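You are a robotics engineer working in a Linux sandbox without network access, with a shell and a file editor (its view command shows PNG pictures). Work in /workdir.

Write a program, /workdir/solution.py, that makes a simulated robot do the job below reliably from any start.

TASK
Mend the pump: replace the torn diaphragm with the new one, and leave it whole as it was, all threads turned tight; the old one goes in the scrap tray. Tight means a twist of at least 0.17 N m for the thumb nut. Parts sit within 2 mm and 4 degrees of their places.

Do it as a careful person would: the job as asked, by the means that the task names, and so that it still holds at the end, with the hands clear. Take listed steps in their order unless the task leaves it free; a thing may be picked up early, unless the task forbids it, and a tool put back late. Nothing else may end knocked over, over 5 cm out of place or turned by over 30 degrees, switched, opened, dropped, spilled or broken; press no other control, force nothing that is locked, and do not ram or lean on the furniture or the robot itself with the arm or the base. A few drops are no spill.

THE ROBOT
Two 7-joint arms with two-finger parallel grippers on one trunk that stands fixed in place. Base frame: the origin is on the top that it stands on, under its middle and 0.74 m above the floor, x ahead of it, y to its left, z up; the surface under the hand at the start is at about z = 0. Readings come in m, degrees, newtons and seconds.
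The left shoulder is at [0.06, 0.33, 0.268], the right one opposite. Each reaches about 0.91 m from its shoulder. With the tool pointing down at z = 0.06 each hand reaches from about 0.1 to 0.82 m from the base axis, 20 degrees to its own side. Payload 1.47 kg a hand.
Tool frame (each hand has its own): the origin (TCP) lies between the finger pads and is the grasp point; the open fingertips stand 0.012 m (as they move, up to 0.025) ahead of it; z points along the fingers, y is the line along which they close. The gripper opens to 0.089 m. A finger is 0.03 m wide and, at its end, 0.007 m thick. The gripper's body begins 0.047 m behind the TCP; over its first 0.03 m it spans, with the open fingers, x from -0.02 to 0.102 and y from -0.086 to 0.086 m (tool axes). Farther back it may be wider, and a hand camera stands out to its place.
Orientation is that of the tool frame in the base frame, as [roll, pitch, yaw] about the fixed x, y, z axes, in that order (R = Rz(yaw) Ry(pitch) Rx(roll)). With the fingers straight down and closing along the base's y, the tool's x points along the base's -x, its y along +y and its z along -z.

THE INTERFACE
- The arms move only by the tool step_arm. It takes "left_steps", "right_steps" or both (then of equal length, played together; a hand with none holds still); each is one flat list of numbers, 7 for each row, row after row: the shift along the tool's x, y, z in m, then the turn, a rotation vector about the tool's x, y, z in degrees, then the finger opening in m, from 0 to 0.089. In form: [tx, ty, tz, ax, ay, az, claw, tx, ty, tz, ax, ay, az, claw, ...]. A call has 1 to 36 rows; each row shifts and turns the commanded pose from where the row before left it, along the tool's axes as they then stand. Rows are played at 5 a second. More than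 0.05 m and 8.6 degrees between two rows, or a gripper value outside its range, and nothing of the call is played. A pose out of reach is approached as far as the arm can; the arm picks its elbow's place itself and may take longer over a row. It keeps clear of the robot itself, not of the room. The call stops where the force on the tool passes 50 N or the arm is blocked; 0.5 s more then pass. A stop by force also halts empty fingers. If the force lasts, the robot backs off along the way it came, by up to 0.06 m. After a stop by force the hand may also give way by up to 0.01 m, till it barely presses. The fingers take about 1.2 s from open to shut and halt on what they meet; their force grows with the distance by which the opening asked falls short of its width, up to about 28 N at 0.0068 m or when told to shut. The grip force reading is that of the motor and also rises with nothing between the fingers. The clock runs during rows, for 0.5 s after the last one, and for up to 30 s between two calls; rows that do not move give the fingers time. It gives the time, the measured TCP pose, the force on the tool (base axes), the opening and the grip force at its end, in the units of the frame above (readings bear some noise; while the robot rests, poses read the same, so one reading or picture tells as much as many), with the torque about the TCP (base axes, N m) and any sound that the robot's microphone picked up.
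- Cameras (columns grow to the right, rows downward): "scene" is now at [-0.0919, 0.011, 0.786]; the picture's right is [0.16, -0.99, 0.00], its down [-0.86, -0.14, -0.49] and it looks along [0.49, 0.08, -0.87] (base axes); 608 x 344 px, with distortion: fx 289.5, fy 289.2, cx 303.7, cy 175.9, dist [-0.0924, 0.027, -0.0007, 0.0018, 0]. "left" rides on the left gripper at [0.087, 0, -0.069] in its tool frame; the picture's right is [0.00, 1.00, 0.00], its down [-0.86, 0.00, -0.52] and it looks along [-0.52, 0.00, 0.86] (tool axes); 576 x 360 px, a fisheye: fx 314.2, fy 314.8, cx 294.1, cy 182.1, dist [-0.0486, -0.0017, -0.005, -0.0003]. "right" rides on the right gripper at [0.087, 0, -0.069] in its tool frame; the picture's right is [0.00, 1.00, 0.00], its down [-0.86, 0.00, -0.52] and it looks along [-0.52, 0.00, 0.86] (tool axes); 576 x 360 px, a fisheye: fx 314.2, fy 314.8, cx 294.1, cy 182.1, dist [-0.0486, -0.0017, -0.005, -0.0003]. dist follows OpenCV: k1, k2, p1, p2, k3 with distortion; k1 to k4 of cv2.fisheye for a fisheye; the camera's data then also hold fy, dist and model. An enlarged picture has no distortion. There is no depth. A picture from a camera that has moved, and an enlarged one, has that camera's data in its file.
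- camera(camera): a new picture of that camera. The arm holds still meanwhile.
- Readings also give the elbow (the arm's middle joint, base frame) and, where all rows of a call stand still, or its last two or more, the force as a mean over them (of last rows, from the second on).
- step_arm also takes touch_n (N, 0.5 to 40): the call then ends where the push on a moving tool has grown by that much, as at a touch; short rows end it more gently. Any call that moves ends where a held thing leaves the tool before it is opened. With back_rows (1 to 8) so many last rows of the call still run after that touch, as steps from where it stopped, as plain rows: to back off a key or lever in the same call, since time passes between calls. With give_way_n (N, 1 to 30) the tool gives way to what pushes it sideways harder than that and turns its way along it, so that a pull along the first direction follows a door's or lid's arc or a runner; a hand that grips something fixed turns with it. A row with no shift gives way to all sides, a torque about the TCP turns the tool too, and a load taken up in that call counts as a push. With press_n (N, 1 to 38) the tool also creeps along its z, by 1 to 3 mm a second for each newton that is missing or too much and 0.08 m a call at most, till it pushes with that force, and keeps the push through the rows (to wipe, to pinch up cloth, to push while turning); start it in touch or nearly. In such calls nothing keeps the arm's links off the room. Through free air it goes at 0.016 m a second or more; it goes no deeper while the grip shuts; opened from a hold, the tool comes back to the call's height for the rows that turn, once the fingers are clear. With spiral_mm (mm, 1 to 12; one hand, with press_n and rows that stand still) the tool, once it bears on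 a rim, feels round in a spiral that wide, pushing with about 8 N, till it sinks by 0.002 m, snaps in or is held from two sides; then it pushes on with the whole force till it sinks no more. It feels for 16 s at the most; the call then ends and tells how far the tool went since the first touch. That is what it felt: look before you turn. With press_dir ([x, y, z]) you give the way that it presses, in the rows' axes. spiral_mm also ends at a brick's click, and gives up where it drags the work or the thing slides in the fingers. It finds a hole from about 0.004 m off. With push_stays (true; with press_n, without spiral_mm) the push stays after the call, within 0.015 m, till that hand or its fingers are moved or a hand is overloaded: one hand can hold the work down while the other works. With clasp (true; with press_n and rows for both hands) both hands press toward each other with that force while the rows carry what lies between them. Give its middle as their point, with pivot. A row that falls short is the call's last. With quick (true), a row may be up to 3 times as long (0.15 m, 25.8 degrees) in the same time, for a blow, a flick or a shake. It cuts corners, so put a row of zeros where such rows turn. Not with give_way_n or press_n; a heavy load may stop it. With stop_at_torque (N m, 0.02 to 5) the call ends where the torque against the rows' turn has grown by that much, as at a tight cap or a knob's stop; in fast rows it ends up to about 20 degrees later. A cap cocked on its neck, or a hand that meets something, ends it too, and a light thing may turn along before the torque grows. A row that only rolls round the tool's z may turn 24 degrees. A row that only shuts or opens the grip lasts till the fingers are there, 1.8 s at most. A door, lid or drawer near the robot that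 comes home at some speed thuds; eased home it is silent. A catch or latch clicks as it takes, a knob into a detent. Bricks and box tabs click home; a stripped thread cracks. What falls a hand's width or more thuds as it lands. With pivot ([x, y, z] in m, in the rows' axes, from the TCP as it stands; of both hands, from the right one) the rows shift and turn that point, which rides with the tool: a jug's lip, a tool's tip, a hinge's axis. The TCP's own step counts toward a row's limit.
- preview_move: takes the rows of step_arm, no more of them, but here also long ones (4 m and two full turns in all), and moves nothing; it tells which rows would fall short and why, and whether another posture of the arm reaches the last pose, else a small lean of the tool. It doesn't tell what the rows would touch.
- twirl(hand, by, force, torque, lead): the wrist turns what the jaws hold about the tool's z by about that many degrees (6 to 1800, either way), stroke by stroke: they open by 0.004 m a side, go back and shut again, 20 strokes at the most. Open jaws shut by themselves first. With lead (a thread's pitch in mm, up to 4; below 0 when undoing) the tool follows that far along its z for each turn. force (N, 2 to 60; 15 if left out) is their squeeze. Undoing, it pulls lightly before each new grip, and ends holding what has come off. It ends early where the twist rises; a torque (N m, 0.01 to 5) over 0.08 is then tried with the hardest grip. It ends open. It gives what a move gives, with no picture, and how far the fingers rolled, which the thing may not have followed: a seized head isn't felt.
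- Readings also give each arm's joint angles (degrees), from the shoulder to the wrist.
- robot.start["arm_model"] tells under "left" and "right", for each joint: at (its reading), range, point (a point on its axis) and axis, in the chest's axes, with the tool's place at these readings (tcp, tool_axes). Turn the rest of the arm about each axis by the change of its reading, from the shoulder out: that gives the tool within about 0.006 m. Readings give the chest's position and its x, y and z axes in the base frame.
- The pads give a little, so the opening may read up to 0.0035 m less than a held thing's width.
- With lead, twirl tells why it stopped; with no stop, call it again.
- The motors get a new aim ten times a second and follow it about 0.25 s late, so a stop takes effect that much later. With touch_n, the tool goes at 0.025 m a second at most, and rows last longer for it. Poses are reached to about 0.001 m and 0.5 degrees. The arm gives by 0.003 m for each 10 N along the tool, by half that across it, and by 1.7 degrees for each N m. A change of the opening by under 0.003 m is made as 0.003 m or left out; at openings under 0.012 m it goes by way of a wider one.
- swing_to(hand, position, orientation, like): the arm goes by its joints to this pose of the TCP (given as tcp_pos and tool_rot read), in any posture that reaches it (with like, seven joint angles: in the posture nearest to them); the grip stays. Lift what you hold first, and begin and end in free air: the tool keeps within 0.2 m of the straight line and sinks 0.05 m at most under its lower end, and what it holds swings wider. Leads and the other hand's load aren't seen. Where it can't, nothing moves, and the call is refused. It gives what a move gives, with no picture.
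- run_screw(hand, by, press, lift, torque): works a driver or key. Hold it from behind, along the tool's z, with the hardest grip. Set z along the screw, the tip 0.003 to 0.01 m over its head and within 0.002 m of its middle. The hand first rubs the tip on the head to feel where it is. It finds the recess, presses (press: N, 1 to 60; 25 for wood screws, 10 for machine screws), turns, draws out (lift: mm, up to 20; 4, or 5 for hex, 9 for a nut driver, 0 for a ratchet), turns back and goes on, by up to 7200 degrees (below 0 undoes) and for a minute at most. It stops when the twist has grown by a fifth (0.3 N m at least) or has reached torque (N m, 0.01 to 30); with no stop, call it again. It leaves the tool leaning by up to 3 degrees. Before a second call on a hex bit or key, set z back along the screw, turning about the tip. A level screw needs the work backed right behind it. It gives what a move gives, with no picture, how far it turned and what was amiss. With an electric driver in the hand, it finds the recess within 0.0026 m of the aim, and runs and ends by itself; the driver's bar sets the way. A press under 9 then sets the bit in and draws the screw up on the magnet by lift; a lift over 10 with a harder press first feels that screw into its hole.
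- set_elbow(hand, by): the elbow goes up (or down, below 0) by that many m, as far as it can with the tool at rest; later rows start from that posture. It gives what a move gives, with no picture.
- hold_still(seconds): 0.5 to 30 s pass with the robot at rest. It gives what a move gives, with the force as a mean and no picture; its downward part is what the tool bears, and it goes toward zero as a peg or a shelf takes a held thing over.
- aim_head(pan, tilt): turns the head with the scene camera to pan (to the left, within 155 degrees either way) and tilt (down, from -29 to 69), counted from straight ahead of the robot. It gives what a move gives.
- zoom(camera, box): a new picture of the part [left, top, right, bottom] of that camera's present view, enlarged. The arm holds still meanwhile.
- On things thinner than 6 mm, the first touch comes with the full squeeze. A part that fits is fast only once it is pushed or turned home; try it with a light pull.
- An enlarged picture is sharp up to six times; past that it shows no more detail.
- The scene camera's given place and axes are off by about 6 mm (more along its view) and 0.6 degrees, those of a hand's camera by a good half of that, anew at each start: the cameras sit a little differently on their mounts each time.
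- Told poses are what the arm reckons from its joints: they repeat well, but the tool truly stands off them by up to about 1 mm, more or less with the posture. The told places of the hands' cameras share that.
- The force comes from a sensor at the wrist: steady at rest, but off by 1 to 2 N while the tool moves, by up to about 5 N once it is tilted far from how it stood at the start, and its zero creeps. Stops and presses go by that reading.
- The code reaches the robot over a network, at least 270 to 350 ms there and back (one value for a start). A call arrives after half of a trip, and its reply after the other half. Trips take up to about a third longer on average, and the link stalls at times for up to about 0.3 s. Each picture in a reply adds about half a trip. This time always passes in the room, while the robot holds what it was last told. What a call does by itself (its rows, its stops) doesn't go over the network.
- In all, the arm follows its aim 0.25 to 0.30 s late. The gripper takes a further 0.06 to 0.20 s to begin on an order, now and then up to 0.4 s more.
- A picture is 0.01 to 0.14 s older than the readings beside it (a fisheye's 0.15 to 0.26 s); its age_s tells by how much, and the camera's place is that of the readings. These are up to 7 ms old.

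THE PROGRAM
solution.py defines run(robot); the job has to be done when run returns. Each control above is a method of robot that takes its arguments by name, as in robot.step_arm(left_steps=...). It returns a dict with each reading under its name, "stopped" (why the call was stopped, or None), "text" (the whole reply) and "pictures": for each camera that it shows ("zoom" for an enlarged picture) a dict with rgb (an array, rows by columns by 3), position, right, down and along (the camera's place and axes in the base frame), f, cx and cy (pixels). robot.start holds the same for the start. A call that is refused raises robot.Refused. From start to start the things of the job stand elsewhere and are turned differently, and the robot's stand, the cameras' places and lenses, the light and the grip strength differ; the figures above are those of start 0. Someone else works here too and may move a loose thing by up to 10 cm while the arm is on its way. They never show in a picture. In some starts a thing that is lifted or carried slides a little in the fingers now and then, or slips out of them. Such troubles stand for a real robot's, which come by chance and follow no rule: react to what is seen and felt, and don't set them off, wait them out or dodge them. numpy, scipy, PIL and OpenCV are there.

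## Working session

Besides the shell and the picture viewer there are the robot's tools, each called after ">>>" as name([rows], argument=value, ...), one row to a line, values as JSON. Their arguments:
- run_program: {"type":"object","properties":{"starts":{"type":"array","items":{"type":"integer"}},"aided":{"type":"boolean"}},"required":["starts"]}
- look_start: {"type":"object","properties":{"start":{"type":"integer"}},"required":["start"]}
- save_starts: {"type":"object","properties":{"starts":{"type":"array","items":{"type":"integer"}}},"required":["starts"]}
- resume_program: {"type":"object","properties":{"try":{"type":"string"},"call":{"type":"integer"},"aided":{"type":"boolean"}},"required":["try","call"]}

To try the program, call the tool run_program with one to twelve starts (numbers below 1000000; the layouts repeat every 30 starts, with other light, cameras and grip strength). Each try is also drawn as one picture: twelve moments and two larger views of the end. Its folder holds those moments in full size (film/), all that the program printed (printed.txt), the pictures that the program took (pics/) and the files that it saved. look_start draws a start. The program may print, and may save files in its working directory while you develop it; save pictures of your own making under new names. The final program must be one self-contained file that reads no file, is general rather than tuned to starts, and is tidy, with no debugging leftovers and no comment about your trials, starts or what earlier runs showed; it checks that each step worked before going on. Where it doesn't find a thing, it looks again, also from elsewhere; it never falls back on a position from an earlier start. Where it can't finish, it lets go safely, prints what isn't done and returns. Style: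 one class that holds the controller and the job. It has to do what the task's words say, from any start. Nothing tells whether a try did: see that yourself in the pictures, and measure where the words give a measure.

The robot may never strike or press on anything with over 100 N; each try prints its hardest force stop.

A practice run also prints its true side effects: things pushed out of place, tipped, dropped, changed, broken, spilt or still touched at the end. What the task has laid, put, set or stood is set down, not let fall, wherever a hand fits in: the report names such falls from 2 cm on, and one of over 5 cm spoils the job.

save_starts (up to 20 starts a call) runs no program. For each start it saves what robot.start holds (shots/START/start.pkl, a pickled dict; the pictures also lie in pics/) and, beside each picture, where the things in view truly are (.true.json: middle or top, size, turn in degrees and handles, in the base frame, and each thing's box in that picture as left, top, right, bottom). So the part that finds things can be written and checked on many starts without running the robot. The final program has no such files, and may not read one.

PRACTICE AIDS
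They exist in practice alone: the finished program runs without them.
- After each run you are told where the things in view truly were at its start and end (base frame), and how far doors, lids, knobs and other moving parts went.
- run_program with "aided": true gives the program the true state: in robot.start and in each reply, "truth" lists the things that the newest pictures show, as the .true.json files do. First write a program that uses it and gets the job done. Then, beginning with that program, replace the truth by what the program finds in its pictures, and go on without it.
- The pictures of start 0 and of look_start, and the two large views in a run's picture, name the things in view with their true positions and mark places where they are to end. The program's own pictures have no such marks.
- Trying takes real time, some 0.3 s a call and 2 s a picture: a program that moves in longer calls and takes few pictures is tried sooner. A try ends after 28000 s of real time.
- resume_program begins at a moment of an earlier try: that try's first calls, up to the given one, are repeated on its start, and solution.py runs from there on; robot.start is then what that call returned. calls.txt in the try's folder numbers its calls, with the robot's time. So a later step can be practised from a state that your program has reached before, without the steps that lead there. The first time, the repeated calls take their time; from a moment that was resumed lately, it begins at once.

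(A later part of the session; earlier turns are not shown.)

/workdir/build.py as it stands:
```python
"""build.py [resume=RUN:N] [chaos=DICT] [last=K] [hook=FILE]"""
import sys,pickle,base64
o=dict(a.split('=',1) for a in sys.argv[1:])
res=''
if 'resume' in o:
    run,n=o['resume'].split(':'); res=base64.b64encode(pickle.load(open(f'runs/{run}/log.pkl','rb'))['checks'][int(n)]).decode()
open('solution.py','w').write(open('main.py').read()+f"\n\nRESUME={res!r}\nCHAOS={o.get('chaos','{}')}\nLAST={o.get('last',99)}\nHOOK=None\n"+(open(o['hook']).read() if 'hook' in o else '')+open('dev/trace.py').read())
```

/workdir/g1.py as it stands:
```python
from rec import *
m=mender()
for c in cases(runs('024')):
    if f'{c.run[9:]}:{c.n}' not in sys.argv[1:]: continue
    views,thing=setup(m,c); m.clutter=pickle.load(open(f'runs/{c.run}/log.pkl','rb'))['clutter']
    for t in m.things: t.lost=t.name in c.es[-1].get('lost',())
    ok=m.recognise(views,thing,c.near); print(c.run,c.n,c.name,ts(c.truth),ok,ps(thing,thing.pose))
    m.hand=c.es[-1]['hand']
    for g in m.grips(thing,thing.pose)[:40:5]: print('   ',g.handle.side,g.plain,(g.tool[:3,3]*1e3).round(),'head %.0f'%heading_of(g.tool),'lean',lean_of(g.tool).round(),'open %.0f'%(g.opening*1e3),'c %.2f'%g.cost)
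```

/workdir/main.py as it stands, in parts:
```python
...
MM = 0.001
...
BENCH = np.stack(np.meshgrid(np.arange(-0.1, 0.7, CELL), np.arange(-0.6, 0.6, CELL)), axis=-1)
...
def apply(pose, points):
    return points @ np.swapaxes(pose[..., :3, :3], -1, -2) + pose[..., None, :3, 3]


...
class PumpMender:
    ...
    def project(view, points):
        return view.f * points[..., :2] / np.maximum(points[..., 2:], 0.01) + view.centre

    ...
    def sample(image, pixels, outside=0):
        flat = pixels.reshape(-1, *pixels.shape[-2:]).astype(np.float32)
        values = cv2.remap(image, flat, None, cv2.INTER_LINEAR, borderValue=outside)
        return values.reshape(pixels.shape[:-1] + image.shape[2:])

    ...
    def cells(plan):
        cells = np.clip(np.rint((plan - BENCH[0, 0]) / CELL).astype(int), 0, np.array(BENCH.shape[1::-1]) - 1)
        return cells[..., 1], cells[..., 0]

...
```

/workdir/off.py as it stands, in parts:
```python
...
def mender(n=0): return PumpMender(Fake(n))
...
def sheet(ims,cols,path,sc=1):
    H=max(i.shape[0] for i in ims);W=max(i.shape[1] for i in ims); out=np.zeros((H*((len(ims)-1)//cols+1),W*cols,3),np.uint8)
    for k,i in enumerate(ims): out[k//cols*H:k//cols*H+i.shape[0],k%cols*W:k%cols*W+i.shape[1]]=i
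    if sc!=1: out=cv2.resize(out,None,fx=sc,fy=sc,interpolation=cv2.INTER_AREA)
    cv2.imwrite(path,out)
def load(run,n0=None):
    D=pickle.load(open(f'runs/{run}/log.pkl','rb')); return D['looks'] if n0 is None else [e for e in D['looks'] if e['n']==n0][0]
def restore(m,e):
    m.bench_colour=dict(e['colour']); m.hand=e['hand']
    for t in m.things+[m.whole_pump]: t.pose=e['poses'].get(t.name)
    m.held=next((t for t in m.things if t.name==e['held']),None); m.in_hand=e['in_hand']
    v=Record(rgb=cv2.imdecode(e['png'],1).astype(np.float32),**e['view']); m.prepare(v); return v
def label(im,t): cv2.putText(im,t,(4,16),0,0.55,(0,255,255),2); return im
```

```bash
cd /workdir && python g1.py 19:238 20:283 22:402 21:399 22:373 23:153 23:258
```

```text
024_start19 238 pump head (269 52 97 y-84 t90) True (269 52 97 y-48 t90)
    beside False [269.  52. 133.] head 96 lean [-0. -0.  0.] open 34 c 1.53
    beside False [271.  34. 133.] head 96 lean [-0. -0.  0.] open 34 c 1.93
    beside False [269.  48. 138.] head 96 lean [10.  1.  0.] open 34 c 2.12
    beside False [271.  31. 133.] head 96 lean [10.  1.  0.] open 34 c 2.22
    beside False [268.  55. 133.] head 96 lean [-10.  -1.   0.] open 26 c 2.22
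    beside False [267.  70. 133.] head -84 lean [-0. -0.  0.] open 34 c 2.25
    beside False [268.  62. 131.] head 96 lean [-30.  -3.   0.] open 34 c 2.41
    beside False [269.  48. 138.] head -84 lean [10.  1.  0.] open 34 c 2.44
024_start20 283 valve plate (325 -162 12 y-86 t4) True (325 -162 14 y4 t0)
    above True [ 325. -162.   29.] head -86 lean [-0.  0.  0.] open 62 c 2.28
    above False [ 324. -144.   29.] head -86 lean [-0.  0.  0.] open 62 c 2.73
    above True [ 325. -162.   29.] head 94 lean [-0.  0.  0.] open 62 c 2.99
    above False [ 324. -148.   35.] head -86 lean [10.  1.  0.] open 74 c 3.20
    above False [ 325. -151.   34.] head -86 lean [20.  1.  0.] open 62 c 3.68
    above False [ 325. -159.   29.] head -86 lean [-10.  -1.   0.] open 62 c 4.08
    above False [ 325. -157.   28.] head -86 lean [-20.  -1.   0.] open 62 c 4.37
    above False [ 325. -158.   35.] head -86 lean [-10.  -1.   0.] open 62 c 4.38
024_start21 399 first valve (247 10 74 y-136 t44) True (246 10 74 y118 t42)
    above False [241.  11. 101.] head 125 lean [ 3. -8.  0.] open 30 c 5.24
    above False [247.  10. 101.] head 136 lean [4. 7. 0.] open 30 c 8.66
024_start22 373 first valve (304 -115 7 y-164 t90) True (304 -115 8 y-37 t94)
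    above False [ 303. -114.   32.] head 109 lean [ 6. -1.  0.] open 30 c 8.56
024_start22 402 first valve none True (308 -129 8 y180 t180)
    below False [ 308. -129.   36.] head -90 lean [-0.  0.  0.] open 22 c 2.62
    below False [ 308. -129.   36.] head 105 lean [-0.  0.  0.] open 22 c 4.99
    below False [ 308. -129.   36.] head -135 lean [-0.  0.  0.] open 30 c 5.57
    below False [ 308. -129.   36.] head 45 lean [-0.  0.  0.] open 30 c 5.76
    below False [ 308. -129.   36.] head 75 lean [-0.  0.  0.] open 22 c 6.06
    below False [ 308. -129.   36.] head -30 lean [-0.  0.  0.] open 22 c 6.17
    below False [ 308. -129.   36.] head 90 lean [-0.  0.  0.] open 22 c 6.47
    below False [ 308. -129.   36.] head -0 lean [-0.  0.  0.] open 30 c 6.91
024_start23 153 second thumb nut (300 -42 96 y-129 t180) True (300 -42 96 y179 t180)
    below False [300. -42. 125.] head -91 lean [0. 0. 0.] open 30 c 1.89
    below False [300. -42. 125.] head 89 lean [0. 0. 0.] open 30 c 2.39
    below False [300. -42. 125.] head -136 lean [0. 0. 0.] open 30 c 2.96
    below False [300. -42. 125.] head -46 lean [0. 0. 0.] open 30 c 3.54
    below False [300. -42. 125.] head 59 lean [0. 0. 0.] open 22 c 3.97
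    above False [300. -42. 117.] head 74 lean [-0.  0.  0.] open 40 c 4.32
    above False [301. -38. 117.] head -106 lean [-10.   3.   0.] open 40 c 4.48
    above False [300. -42. 117.] head 59 lean [-0.  0.  0.] open 40 c 4.64
024_start23 258 torn diaphragm (392 -98 9 y107 t7) True (392 -97 10 y0 t7)
    above False [ 393. -100.   34.] head 90 lean [7. 0. 0.] open 32 c 2.34
    above False [ 393. -100.   34.] head 90 lean [7. 0. 0.] open 24 c 2.74
    above False [ 393. -101.   37.] head 90 lean [7. 0. 0.] open 24 c 3.04
    above False [384. -99.  37.] head -16 lean [  2. -19.   0.] open 24 c 3.38
    above False [ 393. -101.   38.] head 120 lean [7. 0. 0.] open 32 c 3.53
    above False [ 393. -101.   38.] head 165 lean [7. 0. 0.] open 24 c 3.70
    above False [ 393. -101.   37.] head 120 lean [7. 0. 0.] open 32 c 3.83
    above False [ 393. -100.   34.] head 105 lean [7. 0. 0.] open 24 c 3.91
```

```bash
cd /workdir && python build.py "chaos={'p':0.3,'way':(0.03,0.18),'seed':1}"
```

```text
(no output)
```

>>> run_program(starts=[27,33,34,35,36,37,38,39], aided=true)

```text
start 27: the program ran to its end; ended at 799 s after 414 calls; force stops 0; side effects: none; picture: runs/029_start27/film.png
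truly, at the start (base frame, m): new diaphragm middle [0.135, 0.178, 0.007], turned -110.0 degrees; valve plate middle [0.298, -0.03, 0.06], turned -90.0 degrees; pump head middle [0.298, -0.03, 0.079], turned -90.0 degrees; thumb nut middle [0.298, -0.001, 0.095], turned -90.0 degrees; thumb nut middle [0.298, -0.059, 0.095], turned -90.0 degrees; scrap tray top [0.368, -0.175, 0.004], turned -90.0 degrees; pump leaflet middle [0.582, 0.029, 0.133], turned -87.0 degrees; scrap tray middle [0.368, -0.175, 0.011], turned -90.0 degrees; knurled nut middle [0.318, 0.272, 0.014], turned -90.0 degrees; knurled nut middle [0.258, 0.272, 0.014], turned -90.0 degrees; heat sink middle [0.288, 0.343, 0.019], turned -90.0 degrees; small fan middle [0.418, 0.345, 0.008], turned -90.0 degrees
truly, at the end (base frame, m): new diaphragm middle [0.262, 0.15, 0.007], turned 174.0 degrees; valve plate middle [0.394, 0.114, 0.01], turned -30.0 degrees; pump head middle [0.19, 0.078, 0.009], turned -89.0 degrees; thumb nut middle [0.298, 0.078, 0.008], turned 8.0 degrees; thumb nut middle [0.201, -0.018, 0.008], turned 82.0 degrees; torn diaphragm middle [0.365, -0.175, 0.011], turned -90.0 degrees; scrap tray top [0.369, -0.175, 0.004], turned -90.0 degrees; heat sink middle [0.288, 0.343, 0.019], turned -90.0 degrees; processor middle [0.468, 0.469, 0.021], turned -90.0 degrees; small fan middle [0.418, 0.345, 0.008], turned -90.0 degrees; mainboard test stand middle [0.308, 0.54, 0.021], turned -90.0 degrees; knurled nut middle [0.318, 0.272, 0.014], turned -90.0 degrees; graphics card middle [0.462, 0.573, 0.04], turned -90.0 degrees; knurled nut middle [0.258, 0.272, 0.014], turned -90.0 degrees; mainboard leaflet middle [0.621, 0.54, 0.133], turned -90.0 degrees; scrap tray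 middle [0.369, -0.175, 0.011], turned -90.0 degrees
CHAOS drop of first thumb nut in step 1 at call 77
The first thumb nut has left the fingers.
CHAOS drop of second thumb nut in step 2 at call 255
The second thumb nut has left the fingers.
Stopped: could not put the new diaphragm in its place. Not done: fit the new diaphragm; fit the valve plate; fit the pump head; screw on the first thumb nut; screw on the second thumb nut

start 33: the program ran to its end; ended at 931 s after 413 calls; force stops 0; side effects: none; picture: runs/029_start33/film.png
truly, at the start (base frame, m): new diaphragm middle [0.333, 0.149, 0.007], turned -132.0 degrees; valve plate middle [0.248, 0.02, 0.06], turned -90.0 degrees; pump head middle [0.248, 0.02, 0.079], turned -90.0 degrees; thumb nut middle [0.248, 0.049, 0.095], turned -90.0 degrees; thumb nut middle [0.248, -0.009, 0.095], turned -90.0 degrees; scrap tray top [0.318, -0.125, 0.004], turned -90.0 degrees; pump leaflet middle [0.497, 0.128, 0.133], turned -91.0 degrees; knurled nut middle [0.268, 0.322, 0.014], turned -90.0 degrees; small fan middle [0.368, 0.395, 0.008], turned -90.0 degrees; knurled nut middle [0.208, 0.322, 0.014], turned -90.0 degrees; scrap tray middle [0.318, -0.125, 0.011], turned -90.0 degrees; heat sink middle [0.238, 0.393, 0.019], turned -90.0 degrees; processor middle [0.418, 0.519, 0.021], turned -90.0 degrees
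truly, at the end (base frame, m): new diaphragm middle [0.249, 0.02, 0.053], turned -67.0 degrees; valve plate middle [0.249, 0.019, 0.06], turned -90.0 degrees; pump head middle [0.117, 0.104, 0.009], turned 60.0 degrees; pump valve middle [0.008, 0.056, 0.007], turned 91.0 degrees; pump valve middle [0.248, 0.008, 0.072], turned 57.0 degrees; thumb nut middle [0.201, -0.088, 0.008], turned -97.0 degrees; thumb nut middle [0.248, 0.127, 0.008], turned 113.0 degrees; torn diaphragm middle [0.316, -0.127, 0.011], turned -180.0 degrees; scrap tray top [0.318, -0.125, 0.004], turned -90.0 degrees; small fan middle [0.368, 0.395, 0.008], turned -90.0 degrees; heat sink middle [0.238, 0.393, 0.019], turned -90.0 degrees; knurled nut middle [0.268, 0.322, 0.014], turned -90.0 degrees; processor middle [0.418, 0.519, 0.021], turned -90.0 degrees; knurled nut middle [0.208, 0.322, 0.014], turned -90.0 degrees; graphics card middle [0.412, 0.623, 0.04], turned -90.0 degrees; mainboard test stand middle [0.258, 0.59, 0.021], turned -90.0 degrees
CHAOS drop of second thumb nut in step 2 at call 122
The second thumb nut has left the fingers.
CHAOS drop of valve plate in step 4 at call 178
The valve plate has left the fingers.
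CHAOS drop of new diaphragm in step 6 at call 239
The new diaphragm has left the fingers.
The new diaphragm has slid in the fingers.
Stopped: could not find the second valve. Not done: fit the pump head; screw on the first thumb nut; screw on the second thumb nut

start 34: the program ran to its end; ended at 506 s after 219 calls; force stops 0; side effects: none; picture: runs/029_start34/film.png
truly, at the start (base frame, m): new diaphragm middle [0.234, 0.255, 0.007], turned 70.0 degrees; valve plate middle [0.298, 0.07, 0.06], turned -90.0 degrees; pump head middle [0.298, 0.07, 0.079], turned -90.0 degrees; thumb nut middle [0.298, 0.099, 0.095], turned -90.0 degrees; thumb nut middle [0.298, 0.041, 0.095], turned -90.0 degrees; scrap tray top [0.261, -0.049, 0.004], turned 75.0 degrees; knurled nut middle [0.318, 0.372, 0.014], turned -90.0 degrees; knurled nut middle [0.258, 0.372, 0.014], turned -90.0 degrees; pump leaflet middle [0.584, 0.143, 0.133], turned -91.0 degrees; heat sink middle [0.288, 0.443, 0.019], turned -90.0 degrees; small fan middle [0.418, 0.445, 0.008], turned -90.0 degrees; scrap tray middle [0.261, -0.049, 0.011], turned 75.0 degrees; processor middle [0.468, 0.569, 0.021], turned -90.0 degrees
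truly, at the end (base frame, m): new diaphragm middle [0.234, 0.255, 0.007], turned 70.0 degrees; valve plate middle [0.298, 0.07, 0.06], turned -90.0 degrees; pump head middle [0.459, -0.023, 0.027], turned -71.0 degrees; pump valve middle [0.298, 0.082, 0.072], turned -90.0 degrees; pump valve middle [0.298, 0.059, 0.072], turned -90.0 degrees; thumb nut middle [0.298, 0.178, 0.008], turned -6.0 degrees; thumb nut middle [0.179, 0.058, 0.008], turned 83.0 degrees; scrap tray top [0.216, -0.057, 0.004], turned 104.0 degrees; knurled nut middle [0.318, 0.372, 0.014], turned -90.0 degrees; heat sink middle [0.288, 0.443, 0.019], turned -90.0 degrees; knurled nut middle [0.258, 0.372, 0.014], turned -90.0 degrees; small fan middle [0.418, 0.445, 0.008], turned -90.0 degrees; processor middle [0.468, 0.569, 0.021], turned -90.0 degrees; mainboard test stand middle [0.308, 0.64, 0.021], turned -90.0 degrees; graphics card middle [0.462, 0.673, 0.04], turned -90.0 degrees; mainboard leaflet middle [0.621, 0.64, 0.133], turned -90.0 degrees
CHAOS drop of second thumb nut in step 2 at call 123
The second thumb nut has left the fingers.
CHAOS drop of pump head in step 3 at call 167
The pump head has left the fingers.
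Stopped: could not find the pump head. Not done: take off the pump head; take off the valve plate; lay the torn diaphragm in the tray; fit the new diaphragm; fit the valve plate; fit the pump head; screw on the first thumb nut; screw on the second thumb nut

start 35: the program ran to its end; ended at 391 s after 175 calls; force stops 0; side effects: none; picture: runs/029_start35/film.png
truly, at the start (base frame, m): new diaphragm middle [0.042, 0.137, 0.007], turned -87.0 degrees; valve plate middle [0.248, -0.03, 0.06], turned -90.0 degrees; pump head middle [0.248, -0.03, 0.079], turned -90.0 degrees; thumb nut middle [0.248, -0.001, 0.095], turned -90.0 degrees; thumb nut middle [0.248, -0.059, 0.095], turned -90.0 degrees; scrap tray top [0.225, -0.142, 0.004], turned 168.0 degrees; pump leaflet middle [0.525, -0.079, 0.133], turned -80.0 degrees; knurled nut middle [0.268, 0.272, 0.014], turned -90.0 degrees; scrap tray middle [0.225, -0.142, 0.011], turned 168.0 degrees; knurled nut middle [0.208, 0.272, 0.014], turned -90.0 degrees; small fan middle [0.368, 0.345, 0.008], turned -90.0 degrees; heat sink middle [0.238, 0.343, 0.019], turned -90.0 degrees
truly, at the end (base frame, m): new diaphragm middle [0.042, 0.137, 0.007], turned -87.0 degrees; valve plate middle [0.248, -0.03, 0.06], turned -90.0 degrees; pump head middle [0.248, -0.03, 0.079], turned -90.0 degrees; thumb nut middle [0.356, 0.049, 0.008], turned 39.0 degrees; thumb nut middle [0.273, 0.162, 0.008], turned -37.0 degrees; scrap tray top [0.225, -0.142, 0.004], turned 168.0 degrees; processor middle [0.418, 0.469, 0.021], turned -90.0 degrees; small fan middle [0.368, 0.345, 0.008], turned -90.0 degrees; graphics card middle [0.412, 0.573, 0.04], turned -90.0 degrees; heat sink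 middle [0.238, 0.343, 0.019], turned -90.0 degrees; knurled nut middle [0.268, 0.272, 0.014], turned -90.0 degrees; mainboard test stand middle [0.258, 0.54, 0.021], turned -90.0 degrees; mainboard leaflet middle [0.571, 0.54, 0.133], turned -90.0 degrees; knurled nut middle [0.208, 0.272, 0.014], turned -90.0 degrees
CHAOS drop of second thumb nut in step 2 at call 123
The second thumb nut has left the fingers.
Stopped: could not find the second thumb nut. Not done: take off the second thumb nut; take off the pump head; take off the valve plate; lay the torn diaphragm in the tray; fit the new diaphragm; fit the valve plate; fit the pump head; screw on the first thumb nut; screw on the second thumb nut

start 36: the program ran to its end; ended at 1220 s after 586 calls; force stops 0; side effects: none; picture: runs/029_start36/film.png
truly, at the start (base frame, m): new diaphragm middle [0.185, -0.118, 0.007], turned 110.0 degrees; valve plate middle [0.248, -0.03, 0.06], turned -90.0 degrees; pump head middle [0.248, -0.03, 0.079], turned -90.0 degrees; thumb nut middle [0.248, -0.001, 0.095], turned -90.0 degrees; thumb nut middle [0.248, -0.059, 0.095], turned -90.0 degrees; scrap tray top [0.318, -0.175, 0.004], turned -90.0 degrees; pump leaflet middle [0.531, 0.038, 0.133], turned -80.0 degrees; scrap tray middle [0.318, -0.175, 0.011], turned -90.0 degrees; knurled nut middle [0.268, 0.272, 0.014], turned -90.0 degrees; knurled nut middle [0.208, 0.272, 0.014], turned -90.0 degrees; small fan middle [0.368, 0.345, 0.008], turned -90.0 degrees; heat sink middle [0.238, 0.343, 0.019], turned -90.0 degrees
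truly, at the end (base frame, m): new diaphragm middle [0.248, -0.03, 0.053], turned 145.0 degrees; valve plate middle [0.248, -0.03, 0.06], turned -90.0 degrees; pump head middle [0.248, -0.029, 0.079], turned -90.0 degrees; thumb nut middle [0.248, -0.001, 0.095], turned -160.0 degrees; thumb nut middle [0.248, -0.059, 0.095], turned -45.0 degrees; torn diaphragm middle [0.318, -0.174, 0.011], turned -164.0 degrees; scrap tray top [0.318, -0.175, 0.004], turned -90.0 degrees; processor middle [0.418, 0.469, 0.021], turned -90.0 degrees; small fan middle [0.368, 0.345, 0.008], turned -90.0 degrees; graphics card middle [0.412, 0.573, 0.04], turned -90.0 degrees; heat sink middle [0.238, 0.343, 0.019], turned -90.0 degrees; knurled nut middle [0.268, 0.272, 0.014], turned -90.0 degrees; mainboard test stand middle [0.258, 0.54, 0.021], turned -90.0 degrees; mainboard leaflet middle [0.571, 0.54, 0.133], turned -90.0 degrees; knurled nut middle [0.208, 0.272, 0.014], turned -90.0 degrees; scrap tray middle [0.318, -0.175, 0.011], turned -90.0 degrees
CHAOS drop of first thumb nut in step 1 at call 77
The first thumb nut has left the fingers.
CHAOS drop of new diaphragm in step 6 at call 275
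The new diaphragm has left the fingers.
The new diaphragm has slid in the fingers.
The first thumb nut bears a twist of 0.36 N m.
CHAOS drop of second thumb nut in step 10 at call 496
The second thumb nut has left the fingers.
The second thumb nut bears a twist of 0.36 N m.
The pump is mended.

start 37: the program ran to its end; ended at 1114 s after 533 calls; force stops 0; side effects: none; picture: runs/029_start37/film.png
truly, at the start (base frame, m): new diaphragm middle [0.179, 0.132, 0.007], turned 12.0 degrees; valve plate middle [0.298, 0.02, 0.06], turned -90.0 degrees; pump head middle [0.298, 0.02, 0.079], turned -90.0 degrees; thumb nut middle [0.298, 0.049, 0.095], turned -90.0 degrees; thumb nut middle [0.298, -0.009, 0.095], turned -90.0 degrees; scrap tray top [0.368, -0.125, 0.004], turned -90.0 degrees; knurled nut middle [0.318, 0.322, 0.014], turned -90.0 degrees; knurled nut middle [0.258, 0.322, 0.014], turned -90.0 degrees; pump leaflet middle [0.572, -0.006, 0.133], turned -103.0 degrees; scrap tray middle [0.368, -0.125, 0.011], turned -90.0 degrees; heat sink middle [0.288, 0.393, 0.019], turned -90.0 degrees; small fan middle [0.418, 0.395, 0.008], turned -90.0 degrees
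truly, at the end (base frame, m): new diaphragm middle [0.298, 0.02, 0.053], turned 13.0 degrees; valve plate middle [0.298, 0.019, 0.06], turned -90.0 degrees; pump head middle [0.299, 0.019, 0.079], turned -90.0 degrees; thumb nut middle [0.298, 0.049, 0.095], turned 57.0 degrees; thumb nut middle [0.298, -0.009, 0.095], turned -42.0 degrees; torn diaphragm middle [0.364, -0.127, 0.011], turned -65.0 degrees; scrap tray top [0.369, -0.126, 0.004], turned -90.0 degrees; heat sink middle [0.288, 0.393, 0.019], turned -90.0 degrees; knurled nut middle [0.318, 0.322, 0.014], turned -90.0 degrees; knurled nut middle [0.258, 0.322, 0.014], turned -90.0 degrees; small fan middle [0.418, 0.395, 0.008], turned -90.0 degrees; processor middle [0.468, 0.519, 0.021], turned -90.0 degrees; mainboard test stand middle [0.308, 0.59, 0.021], turned -90.0 degrees; graphics card middle [0.462, 0.623, 0.04], turned -90.0 degrees; mainboard leaflet middle [0.622, 0.59, 0.133], turned -90.0 degrees
CHAOS drop of torn diaphragm in step 5 at call 160
The torn diaphragm has left the fingers.
CHAOS drop of new diaphragm in step 6 at call 247
The new diaphragm has left the fingers.
CHAOS drop of pump head in step 8 at call 328
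The pump head has left the fingers.
The first thumb nut bears a twist of 0.34 N m.
The second thumb nut bears a twist of 0.35 N m.
The pump is mended.

start 38: the program ran to its end; ended at 560 s after 278 calls; force stops 3, the hardest at 77 N; side effects: none; picture: runs/029_start38/film.png
truly, at the start (base frame, m): new diaphragm middle [0.311, 0.158, 0.007], turned -119.0 degrees; valve plate middle [0.248, 0.02, 0.06], turned -90.0 degrees; pump head middle [0.248, 0.02, 0.079], turned -90.0 degrees; thumb nut middle [0.248, 0.049, 0.095], turned -90.0 degrees; thumb nut middle [0.248, -0.009, 0.095], turned -90.0 degrees; scrap tray top [0.318, -0.125, 0.004], turned -90.0 degrees; pump leaflet middle [0.514, 0.022, 0.133], turned -100.0 degrees; scrap tray middle [0.318, -0.125, 0.011], turned -90.0 degrees; knurled nut middle [0.268, 0.322, 0.014], turned -90.0 degrees; knurled nut middle [0.208, 0.322, 0.014], turned -90.0 degrees; small fan middle [0.368, 0.395, 0.008], turned -90.0 degrees; heat sink middle [0.238, 0.393, 0.019], turned -90.0 degrees
truly, at the end (base frame, m): new diaphragm middle [0.248, 0.02, 0.053], turned -137.0 degrees; valve plate middle [0.376, 0.163, 0.01], turned -34.0 degrees; pump head middle [0.165, -0.111, 0.009], turned -60.0 degrees; pump valve middle [0.341, 0.321, 0.008], turned 48.0 degrees; pump valve middle [0.409, 0.351, 0.008], turned 36.0 degrees; thumb nut middle [0.284, 0.225, 0.008], turned -37.0 degrees; thumb nut middle [0.236, 0.128, 0.008], turned 35.0 degrees; torn diaphragm middle [0.316, -0.127, 0.011], turned 0.0 degrees; scrap tray top [0.318, -0.125, 0.004], turned -90.0 degrees; pump leaflet middle [0.514, 0.022, 0.133], turned -100.0 degrees; small fan middle [0.368, 0.395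, 0.008], turned -90.0 degrees; heat sink middle [0.238, 0.393, 0.019], turned -90.0 degrees; knurled nut middle [0.268, 0.322, 0.014], turned -90.0 degrees; processor middle [0.418, 0.519, 0.021], turned -90.0 degrees; knurled nut middle [0.208, 0.322, 0.014], turned -90.0 degrees; graphics card middle [0.412, 0.623, 0.04], turned -90.0 degrees
CHAOS drop of new diaphragm in step 6 at call 190
The new diaphragm has left the fingers.
CHAOS drop of valve plate in step 7 at call 236
The valve plate has left the fingers.
Stopped: could not find the valve plate. Not done: fit the valve plate; fit the pump head; screw on the first thumb nut; screw on the second thumb nut

start 39: the program ran to its end; ended at 923 s after 396 calls; force stops 0; side effects: none; picture: runs/029_start39/film.png
truly, at the start (base frame, m): new diaphragm middle [0.157, -0.184, 0.007], turned -77.0 degrees; valve plate middle [0.298, -0.13, 0.06], turned -90.0 degrees; pump head middle [0.298, -0.13, 0.079], turned -90.0 degrees; thumb nut middle [0.298, -0.101, 0.095], turned -90.0 degrees; thumb nut middle [0.298, -0.159, 0.095], turned -90.0 degrees; scrap tray top [0.368, -0.275, 0.004], turned -90.0 degrees; pump leaflet middle [0.567, -0.209, 0.133], turned -93.0 degrees; knurled nut middle [0.318, 0.172, 0.014], turned -90.0 degrees; scrap tray middle [0.368, -0.275, 0.011], turned -90.0 degrees; small fan middle [0.418, 0.245, 0.008], turned -90.0 degrees; knurled nut middle [0.258, 0.172, 0.014], turned -90.0 degrees; heat sink middle [0.288, 0.243, 0.019], turned -90.0 degrees
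truly, at the end (base frame, m): new diaphragm middle [0.298, -0.131, 0.053], turned 133.0 degrees; valve plate middle [0.298, -0.13, 0.06], turned -90.0 degrees; pump head middle [0.202, 0.026, 0.009], turned -91.0 degrees; pump valve middle [0.448, -0.145, 0.007], turned -84.0 degrees; pump valve middle [0.462, -0.193, 0.007], turned 160.0 degrees; thumb nut middle [0.298, -0.023, 0.008], turned 51.0 degrees; thumb nut middle [0.201, -0.094, 0.008], turned 139.0 degrees; torn diaphragm middle [0.365, -0.272, 0.011], turned -165.0 degrees; scrap tray top [0.368, -0.275, 0.004], turned -90.0 degrees; graphics card middle [0.462, 0.473, 0.04], turned -90.0 degrees; mainboard test stand middle [0.308, 0.44, 0.021], turned -90.0 degrees; processor middle [0.468, 0.369, 0.021], turned -90.0 degrees; scrap tray middle [0.368, -0.275, 0.011], turned -90.0 degrees; heat sink middle [0.288, 0.243, 0.019], turned -90.0 degrees; mainboard leaflet middle [0.622, 0.44, 0.133], turned -90.0 degrees; small fan middle [0.418, 0.245, 0.008], turned -90.0 degrees
CHAOS drop of first thumb nut in step 1 at call 78
The first thumb nut has left the fingers.
CHAOS drop of valve plate in step 4 at call 181
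The valve plate has left the fingers.
Stopped: could not find the first valve. Not done: fit the pump head; screw on the first thumb nut; screw on the second thumb nut
```

```bash
cd /workdir && awk '/=== step 6/{p=1} p' runs/029_start27/trace.txt | sed -e 's/STOP stopped in row \([0-9]*\) ([a-z]* hand): \(.\{0,60\}\).*/STOP \1 \2/' -e 's/ F\[[^]]*\] Tz[-0-9.]*//' | cut -c1-230 | head -50
```

```text
=== step 6
    checkpoint 372 step 6
373  744.8 r travel<rest<use (364.5 -174.9 349.8 y89.8 t0.1) g31.6/0 w80   
374  747.6 r travel<rest<use (330.5 -420.3 350.3 y110.2 t0.1) g31.6/0 w129   
      grips new diaphragm 322 above* (134.1 178.6 31.4 y135.0 t180.0) c=0.00 above* (134.1 178.6 31.4 y150.0 t180.0) c=0.00 [0.7s]
   preview: left hand would fall short: row 6, 7, 8, 9, 10, 11, 12, 13, 14 (row 6: the arm would meet the robot's body; short by 0.033 m and 10.0 degrees; another posture of the arm reaches the last pose)
377  752.3 l travel<hover<take_from_bench (133.6 179.0 353.1 y164.8 t0.3) g32.4/0 w75   
378  755.2 l travel<hover<take_from_bench (133.8 177.5 64.7 y165.0 t0.1) g32.4/0 w69   
380 look take_from_bench<take<bring new_diaph(135 178 7 y-110 t0)
      home_in new diaphragm (134.1 178.6 -0.0 y0.0 t0.0) -> (135.0 178.5 -0.0 y0.0 t0.0) a=0.65 [0.0s]
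      home_in new diaphragm (115.7 175.9 -0.0 y0.0 t0.0) -> (115.1 179.4 -0.0 y0.0 t0.0) a=0.15 [0.0s]
      home_in new diaphragm (128.8 194.3 -0.0 y0.0 t0.0) -> (126.3 191.3 -0.0 y0.0 t0.0) a=0.15 [0.0s]
      find new diaphragm True (135.0 178.5 -0.0 y0.0 t0.0) [0.1s]
381  758.2 l reach_down<take_from_bench<take (134.8 177.3 65.1 y165.0 t0.2) g32.4/0 w69   
382  760.8 l reach_down<take_from_bench<take (135.4 179.4 30.8 y164.9 t0.1) g32.4/0 w57 {'touch_n': 5}  
383  762.5 l jaws<grasp<take_from_bench (135.5 179.2 31.1 y165.0 t0.2) g16.0/28 w57   
385 look take_from_bench<take<bring new_diaph(135 179 7 y-111 t0)
      home_in new diaphragm (135.0 178.5 -0.0 y0.0 t0.0) -> (135.2 179.3 -0.0 y0.0 t0.0) a=0.59 [0.0s]
      hold in_hand (0.3 0.1 31.1 y165.0 t179.8) c=0.59 [0.0s]
386  766.0 l travel<carry_over<line_up (135.0 178.8 149.6 y165.1 t0.1) g16.0/27 w75   
387  768.6 l travel<carry_over<line_up (255.1 25.5 149.7 y110.1 t0.2) g16.0/28 w41   left hand out of reach, approached as far as the arm can: row 8 (row 8: joint 1 at its end (1 is at the shoulder); short by 0.017 m and 5.0 degre
388  769.6 l travel<carry_over<line_up (256.5 24.7 150.2 y110.2 t0.2) g16.0/28 w42   left hand out of reach, approached as far as the arm can: row 1 (row 1: joint 1 at its end (1 is at the shoulder); short by 0.021 m and 6.0 degre
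389  770.7 l travel<carry_over<line_up (257.7 23.0 151.4 y109.7 t0.6) g16.0/28 w41   left hand out of reach, approached as far as the arm can: row 1 (row 1: joint 1 at its end (1 is at the shoulder); short by 0.021 m and 6.0 degre
390  771.7 l travel<carry_over<line_up (259.1 21.7 151.1 y109.2 t0.7) g16.0/28 w41   left hand out of reach, approached as far as the arm can: row 1 (row 1: joint 1 at its end (1 is at the shoulder); short by 0.02 m and 6.0 degree
391  772.8 l travel<carry_over<line_up (260.7 20.8 152.1 y109.2 t1.2) g16.0/28 w41   left hand out of reach, approached as far as the arm can: row 1 (row 1: joint 1 at its end (1 is at the shoulder); short by 0.02 m and 6.0 degree
### Stopped: could not put the new diaphragm in its place. Not done: fit the new diaphragm; fit the valve plate; fit the pump head; screw on the first thumb nut; screw on the second thumb nut
   preview: left hand would fall short: row 1, 2, 3, 4, 5, 6, 7, 8, 9, 10 (row 1: joint 1 at its end (1 is at the shoulder); short by 0.049 m and 10.0 degrees; another posture of the arm reaches the last pose)
   preview: left hand would fall short: row 1, 2, 3, 4, 5, 6, 7, 8, 9 (row 1: joint 1 at its end (1 is at the shoulder); short by 0.043 m and 13.0 degrees; another posture of the arm reaches the last pose)
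   preview: left hand would fall short: row 1, 2, 3, 4, 5, 6, 7, 8, 9, 10 (row 1: joint 1 at its end (1 is at the shoulder); short by 0.048 m and 17.0 degrees; another posture of the arm reaches the last pose)
   preview: left hand would fall short: row 1, 2, 3, 4, 5, 6, 7, 8, 9, 10 (row 1: joint 1 at its end (1 is at the shoulder); short by 0.032 m and 17.0 degrees; another posture of the arm reaches the last pose)
   preview: left hand would fall short: row 1, 2, 3, 4, 5, 6, 7, 8 (row 1: joint 1 at its end (1 is at the shoulder); short by 0.04 m and 4.0 degrees; another posture of the arm reaches the last pose)
   preview: left hand would fall short: row 1, 2, 3, 4, 5, 6 (row 1: joint 1 at its end (1 is at the shoulder); short by 0.045 m and 6.0 degrees; another posture of the arm reaches the last pose)
   preview: left hand would fall short: row 1, 2, 3, 4, 5, 6 (row 1: joint 1 at its end (1 is at the shoulder); short by 0.047 m and 4.0 degrees; another posture of the arm reaches the last pose)
   preview: left hand would fall short: row 1, 2, 3, 4, 5, 6, 7, 8, 9, 10, 11 (row 1: joint 1 at its end (1 is at the shoulder); short by 0.04 m and 10.0 degrees; another posture of the arm reaches the last pose)
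   preview: left hand would fall short: row 1, 2, 3, 4, 5, 6, 7 (row 1: joint 1 at its end (1 is at the shoulder); short by 0.047 m and 3.0 degrees; another posture of the arm reaches the last pose)
   preview: left hand would fall short: row 1, 2, 3, 4, 5, 6, 7, 8, 9, 10, 11, 12, 13, 14 (row 1: joint 1 at its end (1 is at the shoulder); short by 0.023 m and 17.0 degrees; another posture of the arm reaches t
   preview: left hand would fall short: row 1, 2, 3, 4, 5, 6, 7, 8 (row 1: joint 1 at its end (1 is at the shoulder); short by 0.049 m and 2.0 degrees; another posture of the arm reaches the last pose)
   preview: left hand would fall short: row 1, 2, 3, 4, 5, 6, 7, 8, 9, 10, 11 (row 1: joint 1 at its end (1 is at the shoulder); short by 0.046 m and 16.0 degrees; another posture of the arm reaches the last pose
   preview: left hand would fall short: row 1, 2, 3, 4, 5, 6, 7, 8, 9, 10, 11, 12 (row 1: joint 1 at its end (1 is at the shoulder); short by 0.031 m and 18.0 degrees; another posture of the arm reaches the last 
   preview: left hand would fall short: row 1, 2, 3, 4, 5, 6, 7, 8, 9, 10 (row 1: joint 1 at its end (1 is at the shoulder); short by 0.042 m and 3.0 degrees; another posture of the arm reaches the last pose)
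      free_place (261.8 150.3 0.0 y-75.0 t0.0) [1.1s]
407  780.8 l travel<carry_over<put_on_bench (261.8 150.4 151.6 y90.0 t0.7) g16.0/28 w17   
408  782.2 l travel<carry_over<put_on_bench (262.0 149.4 70.9 y89.9 t0.3) g16.0/28 w23   
409  784.9 l lower_onto<set_down<put_on_bench (261.5 150.0 37.4 y89.9 t0.3) g16.0/28 w26 {'touch_n': 4}  
410  787.6 l lower_onto<set_down<put_on_bench (261.7 149.9 31.3 y89.9 t0.2) g16.0/28 w26 {'touch_n': 4} STOP 10 the force on the tool changed by as much as was asked; the c
      lower_onto 0.2 mm [0.0s]
411  789.1 l jaws<let_go<set_down (261.7 149.9 31.2 y89.9 t0.2) g32.4/0 w26   
412  790.5 l jaws<give_up (261.7 149.9 31.2 y89.9 t0.2) g48.4/0 w27   
413  793.6 l travel<rest (261.4 148.8 350.5 y90.0 t0.2) g48.4/0 w-2   
414  798.7 l travel<rest (329.2 420.3 348.6 y-110.0 t0.2) g48.4/0 w84   
```

```bash
cd /workdir && awk '/CHAOS drop of valve plate/{p=1} p' runs/029_start38/trace.txt | sed -e 's/STOP stopped in row \([0-9]*\) ([a-z]* hand): \(.\{0,80\}\).*/STOP \1 \2/' -e 's/ Tz[-0-9.]*//' | cut -c1-250 | head -70
```

```text
### CHAOS drop of valve plate in step 7 at call 236
236  483.1 r travel<carry_over<line_up (381.0 246.6 113.4 y149.7 t0.4) F[0.6, 0.1, -0.5] g0.0/22 w83  STOP CHAOS 
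### The valve plate has left the fingers.
237  485.4 r jaws<let_go<still_held (381.1 246.6 113.5 y149.7 t0.4) F[0.7, 0.2, -0.5] g73.5/0 w83   
    checkpoint 237 step 7
238  487.4 r travel<likely_places<search (381.2 246.7 250.7 y149.7 t0.4) F[0.9, 0.3, -0.6] g88.6/0 w84   
239  488.5 r travel<likely_places<search (359.3 245.7 249.5 y149.6 t0.2) F[0.7, 0.0, -0.5] g88.6/0 w82   
241 look likely_places<search<take valve_pla(373 254 10 y-33 t0) pump_valv(341 321 8 y48 t0) pump_valv(409 351 8 y36 t180) thumb_nut(284 225 8 y-37 t0)
242  493.6 r travel<examine<search (377.8 251.7 249.7 y-157.7 t0.4) F[0.6, 0.4, -0.1] g88.6/0 w134   
243  495.3 r travel<examine<search (376.9 252.2 150.1 y-157.8 t0.3) F[1.2, 0.4, -0.1] g88.6/0 w132   
245 look examine<search<take valve_pla(373 254 10 y-33 t0) pump_valv(341 321 8 y48 t0) thumb_nut(284 225 8 y-37 t0)
246  500.4 r travel<examine<search (377.2 252.1 150.1 y115.1 t0.1) F[0.8, 0.9, -0.5] g88.6/0 w51   
248 look examine<search<take valve_pla(373 254 10 y-33 t0) pump_valv(341 321 8 y48 t0) thumb_nut(284 225 8 y-37 t0)
      recognise valve plate views 2 near [377. 252.  10.] True ('(374.4 253.5 0.0 y56.2 t0.0)', array([374., 253.,  10.])) [8.0s]
      grips valve plate 122 above* (374.4 253.5 25.4 y146.2 t180.0) c=0.06 above* (374.4 253.5 25.4 y146.2 t180.0) c=0.06 [0.6s]
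250  513.1 r travel<hover<take_from_bench (374.2 253.3 149.8 y146.2 t0.1) F[0.8, -0.3, -0.2] g73.5/0 w80   
251  514.8 r travel<hover<take_from_bench (375.1 253.6 58.5 y146.1 t0.1) F[1.0, 0.0, 0.0] g73.5/0 w78   
253 look take_from_bench<take<bring pump_valv(341 321 8 y48 t0)
      find valve plate False  [0.0s]
254  517.8 r jaws<let_go<take (374.7 253.2 57.7 y146.1 t0.1) F[0.9, 0.0, -0.4] g73.5/0 w78   
    checkpoint 254 step 7
255  520.2 r travel<likely_places<search (374.6 253.5 250.1 y146.1 t0.1) F[1.0, -0.1, -0.5] g88.6/0 w80   
256  521.4 r travel<likely_places<search (359.1 248.1 249.7 y146.1 t0.1) F[0.7, 0.1, -0.7] g88.6/0 w79   
258 look likely_places<search<take valve_pla(376 163 10 y-34 t0) pump_valv(341 321 8 y48 t0) pump_valv(409 351 8 y36 t180) thumb_nut(284 225 8 y-37 t0)
259  525.8 r travel<rest<likely_places (358.4 247.4 324.0 y146.1 t0.1) F[1.0, 0.0, -0.7] g88.6/0 w81   right hand out of reach, approached as far as the arm can: row 4 (row 4: the arm is stretched; short by 0.026 m and 0.0 degrees)
261 look likely_places<search<take new_diaph(248 20 53 y-137 t0) valve_pla(376 163 10 y-34 t0) pump_valv(341 321 8 y48 t0) pump_valv(409 351 8 y36 t180) thumb_nut(284 225 8 y-37 t0) thumb_nut(236 128 8 y35 t0)
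262  528.4 r travel<rest<use (357.4 246.4 326.2 y146.1 t0.1) F[0.8, 0.2, -0.3] g88.6/0 w81   right hand out of reach, approached as far as the arm can: row 1 (row 1: the arm is stretched; short by 0.023 m and 0.0 degrees)
263  532.1 l travel<likely_places<search (334.9 341.8 347.8 y-56.6 t7.3) F[-0.7, 0.0, 0.1] g88.9/0 w-68  STOP 10 the force on the tool passed its limit at 56 N (the readings are from after the 
265 look likely_places<search<take valve_pla(376 163 10 y-34 t0) pump_valv(341 321 8 y48 t0) pump_valv(409 351 8 y36 t180) thumb_nut(284 225 8 y-37 t0) thumb_nut(236 128 8 y35 t0)
266  538.7 l travel<likely_places<search (333.3 307.2 343.1 y27.4 t10.8) F[0.1, 0.3, -0.4] g88.9/0 w6  STOP 13 the force on the tool passed its limit at 58 N (the readings are from after the 
268 look likely_places<search<take valve_pla(376 163 10 y-34 t0) pump_valv(341 321 8 y48 t0) pump_valv(409 351 8 y36 t180) thumb_nut(284 225 8 y-37 t0) thumb_nut(236 128 8 y35 t0)
269  542.7 l travel<rest<likely_places (332.4 306.8 348.1 y28.3 t8.8) F[-3.8, -1.3, -3.1] g88.9/0 w8   stops so far: 2, the hardest at 58 N
270  547.4 l travel<rest<likely_places (330.1 420.6 351.6 y-109.8 t0.4) F[0.2, 0.0, 0.2] g88.9/0 w-120   stops so far: 2, the hardest at 58 N
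272 look likely_places<search<take new_diaph(248 20 53 y-137 t0) valve_pla(376 163 10 y-34 t0) pump_head(165 -111 9 y-60 t0) pump_valv(341 321 8 y48 t0) pump_valv(409 351 8 y36 t180) thumb_nut(284 225 8 y-37 t0) thumb_nut(236 128 8 y35 t0) torn_diap(
273  551.5 l travel<likely_places<search (359.1 298.0 359.3 y-105.5 t6.5) F[0.7, -0.3, -0.9] g88.9/0 w-104  STOP 6 the force on the tool passed its limit at 77 N (the readings are from after the 
275 look likely_places<search<take new_diaph(248 20 53 y-137 t0) valve_pla(376 163 10 y-34 t0) pump_valv(341 321 8 y48 t0) pump_valv(409 351 8 y36 t180) thumb_nut(284 225 8 y-37 t0) thumb_nut(236 128 8 y35 t0)
### Stopped: could not find the valve plate. Not done: fit the valve plate; fit the pump head; screw on the first thumb nut; screw on the second thumb nut
276  556.4 l jaws<give_up (359.5 299.9 359.6 y-105.8 t4.8) F[0.3, 0.4, 0.1] g88.9/0 w-104   stops so far: 3, the hardest at 77 N
277  558.3 l travel<rest (329.2 420.5 359.2 y-110.0 t0.1) F[0.3, 0.2, 0.1] g88.9/0 w-120   stops so far: 3, the hardest at 77 N
278  559.4 l travel<rest (331.1 420.0 349.7 y-110.0 t0.0) F[0.1, 0.1, 0.0] g88.9/0 w-120   stops so far: 3, the hardest at 77 N
```

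```bash
cd /workdir && cat > cl.py <<'E'
from off import *
import sys
ims=[]
for a in sys.argv[1:]:
    run,*pts=a.split(':'); D=pickle.load(open(f'runs/{run}/log.pkl','rb')); m=mender(); e=D['looks'][0]; v=restore(m,e)
    g=np.dstack([BENCH,np.zeros(BENCH.shape[:2])]); im=m.sample(v.rgb,m.project(v,apply(inv(v.pose),g)))[...,::-1].astype(np.uint8).copy()
    c=D['clutter']; im[c>0.1]=im[c>0.1]*0.6+(0,0,100); k=(c>0)&(c<0.1); im[k]=im[k]*0.6+(100,0,0)
    for p in pts:
        r,cc=m.cells(np.array(p.split(','),float)*MM); cv2.circle(im,(int(cc),int(r)),5,(0,255,0),1)
    ims.append(label(np.ascontiguousarray(im.transpose(1,0,2)[::-1,::-1]),run))
sheet(ims,2,'pics/a.png',1.6)
E
python cl.py 029_start38:376,163 029_start34:459,-23 029_start39:448,-145:462,-193 029_start35:356,49:273,162
```

```text
(no output)
```

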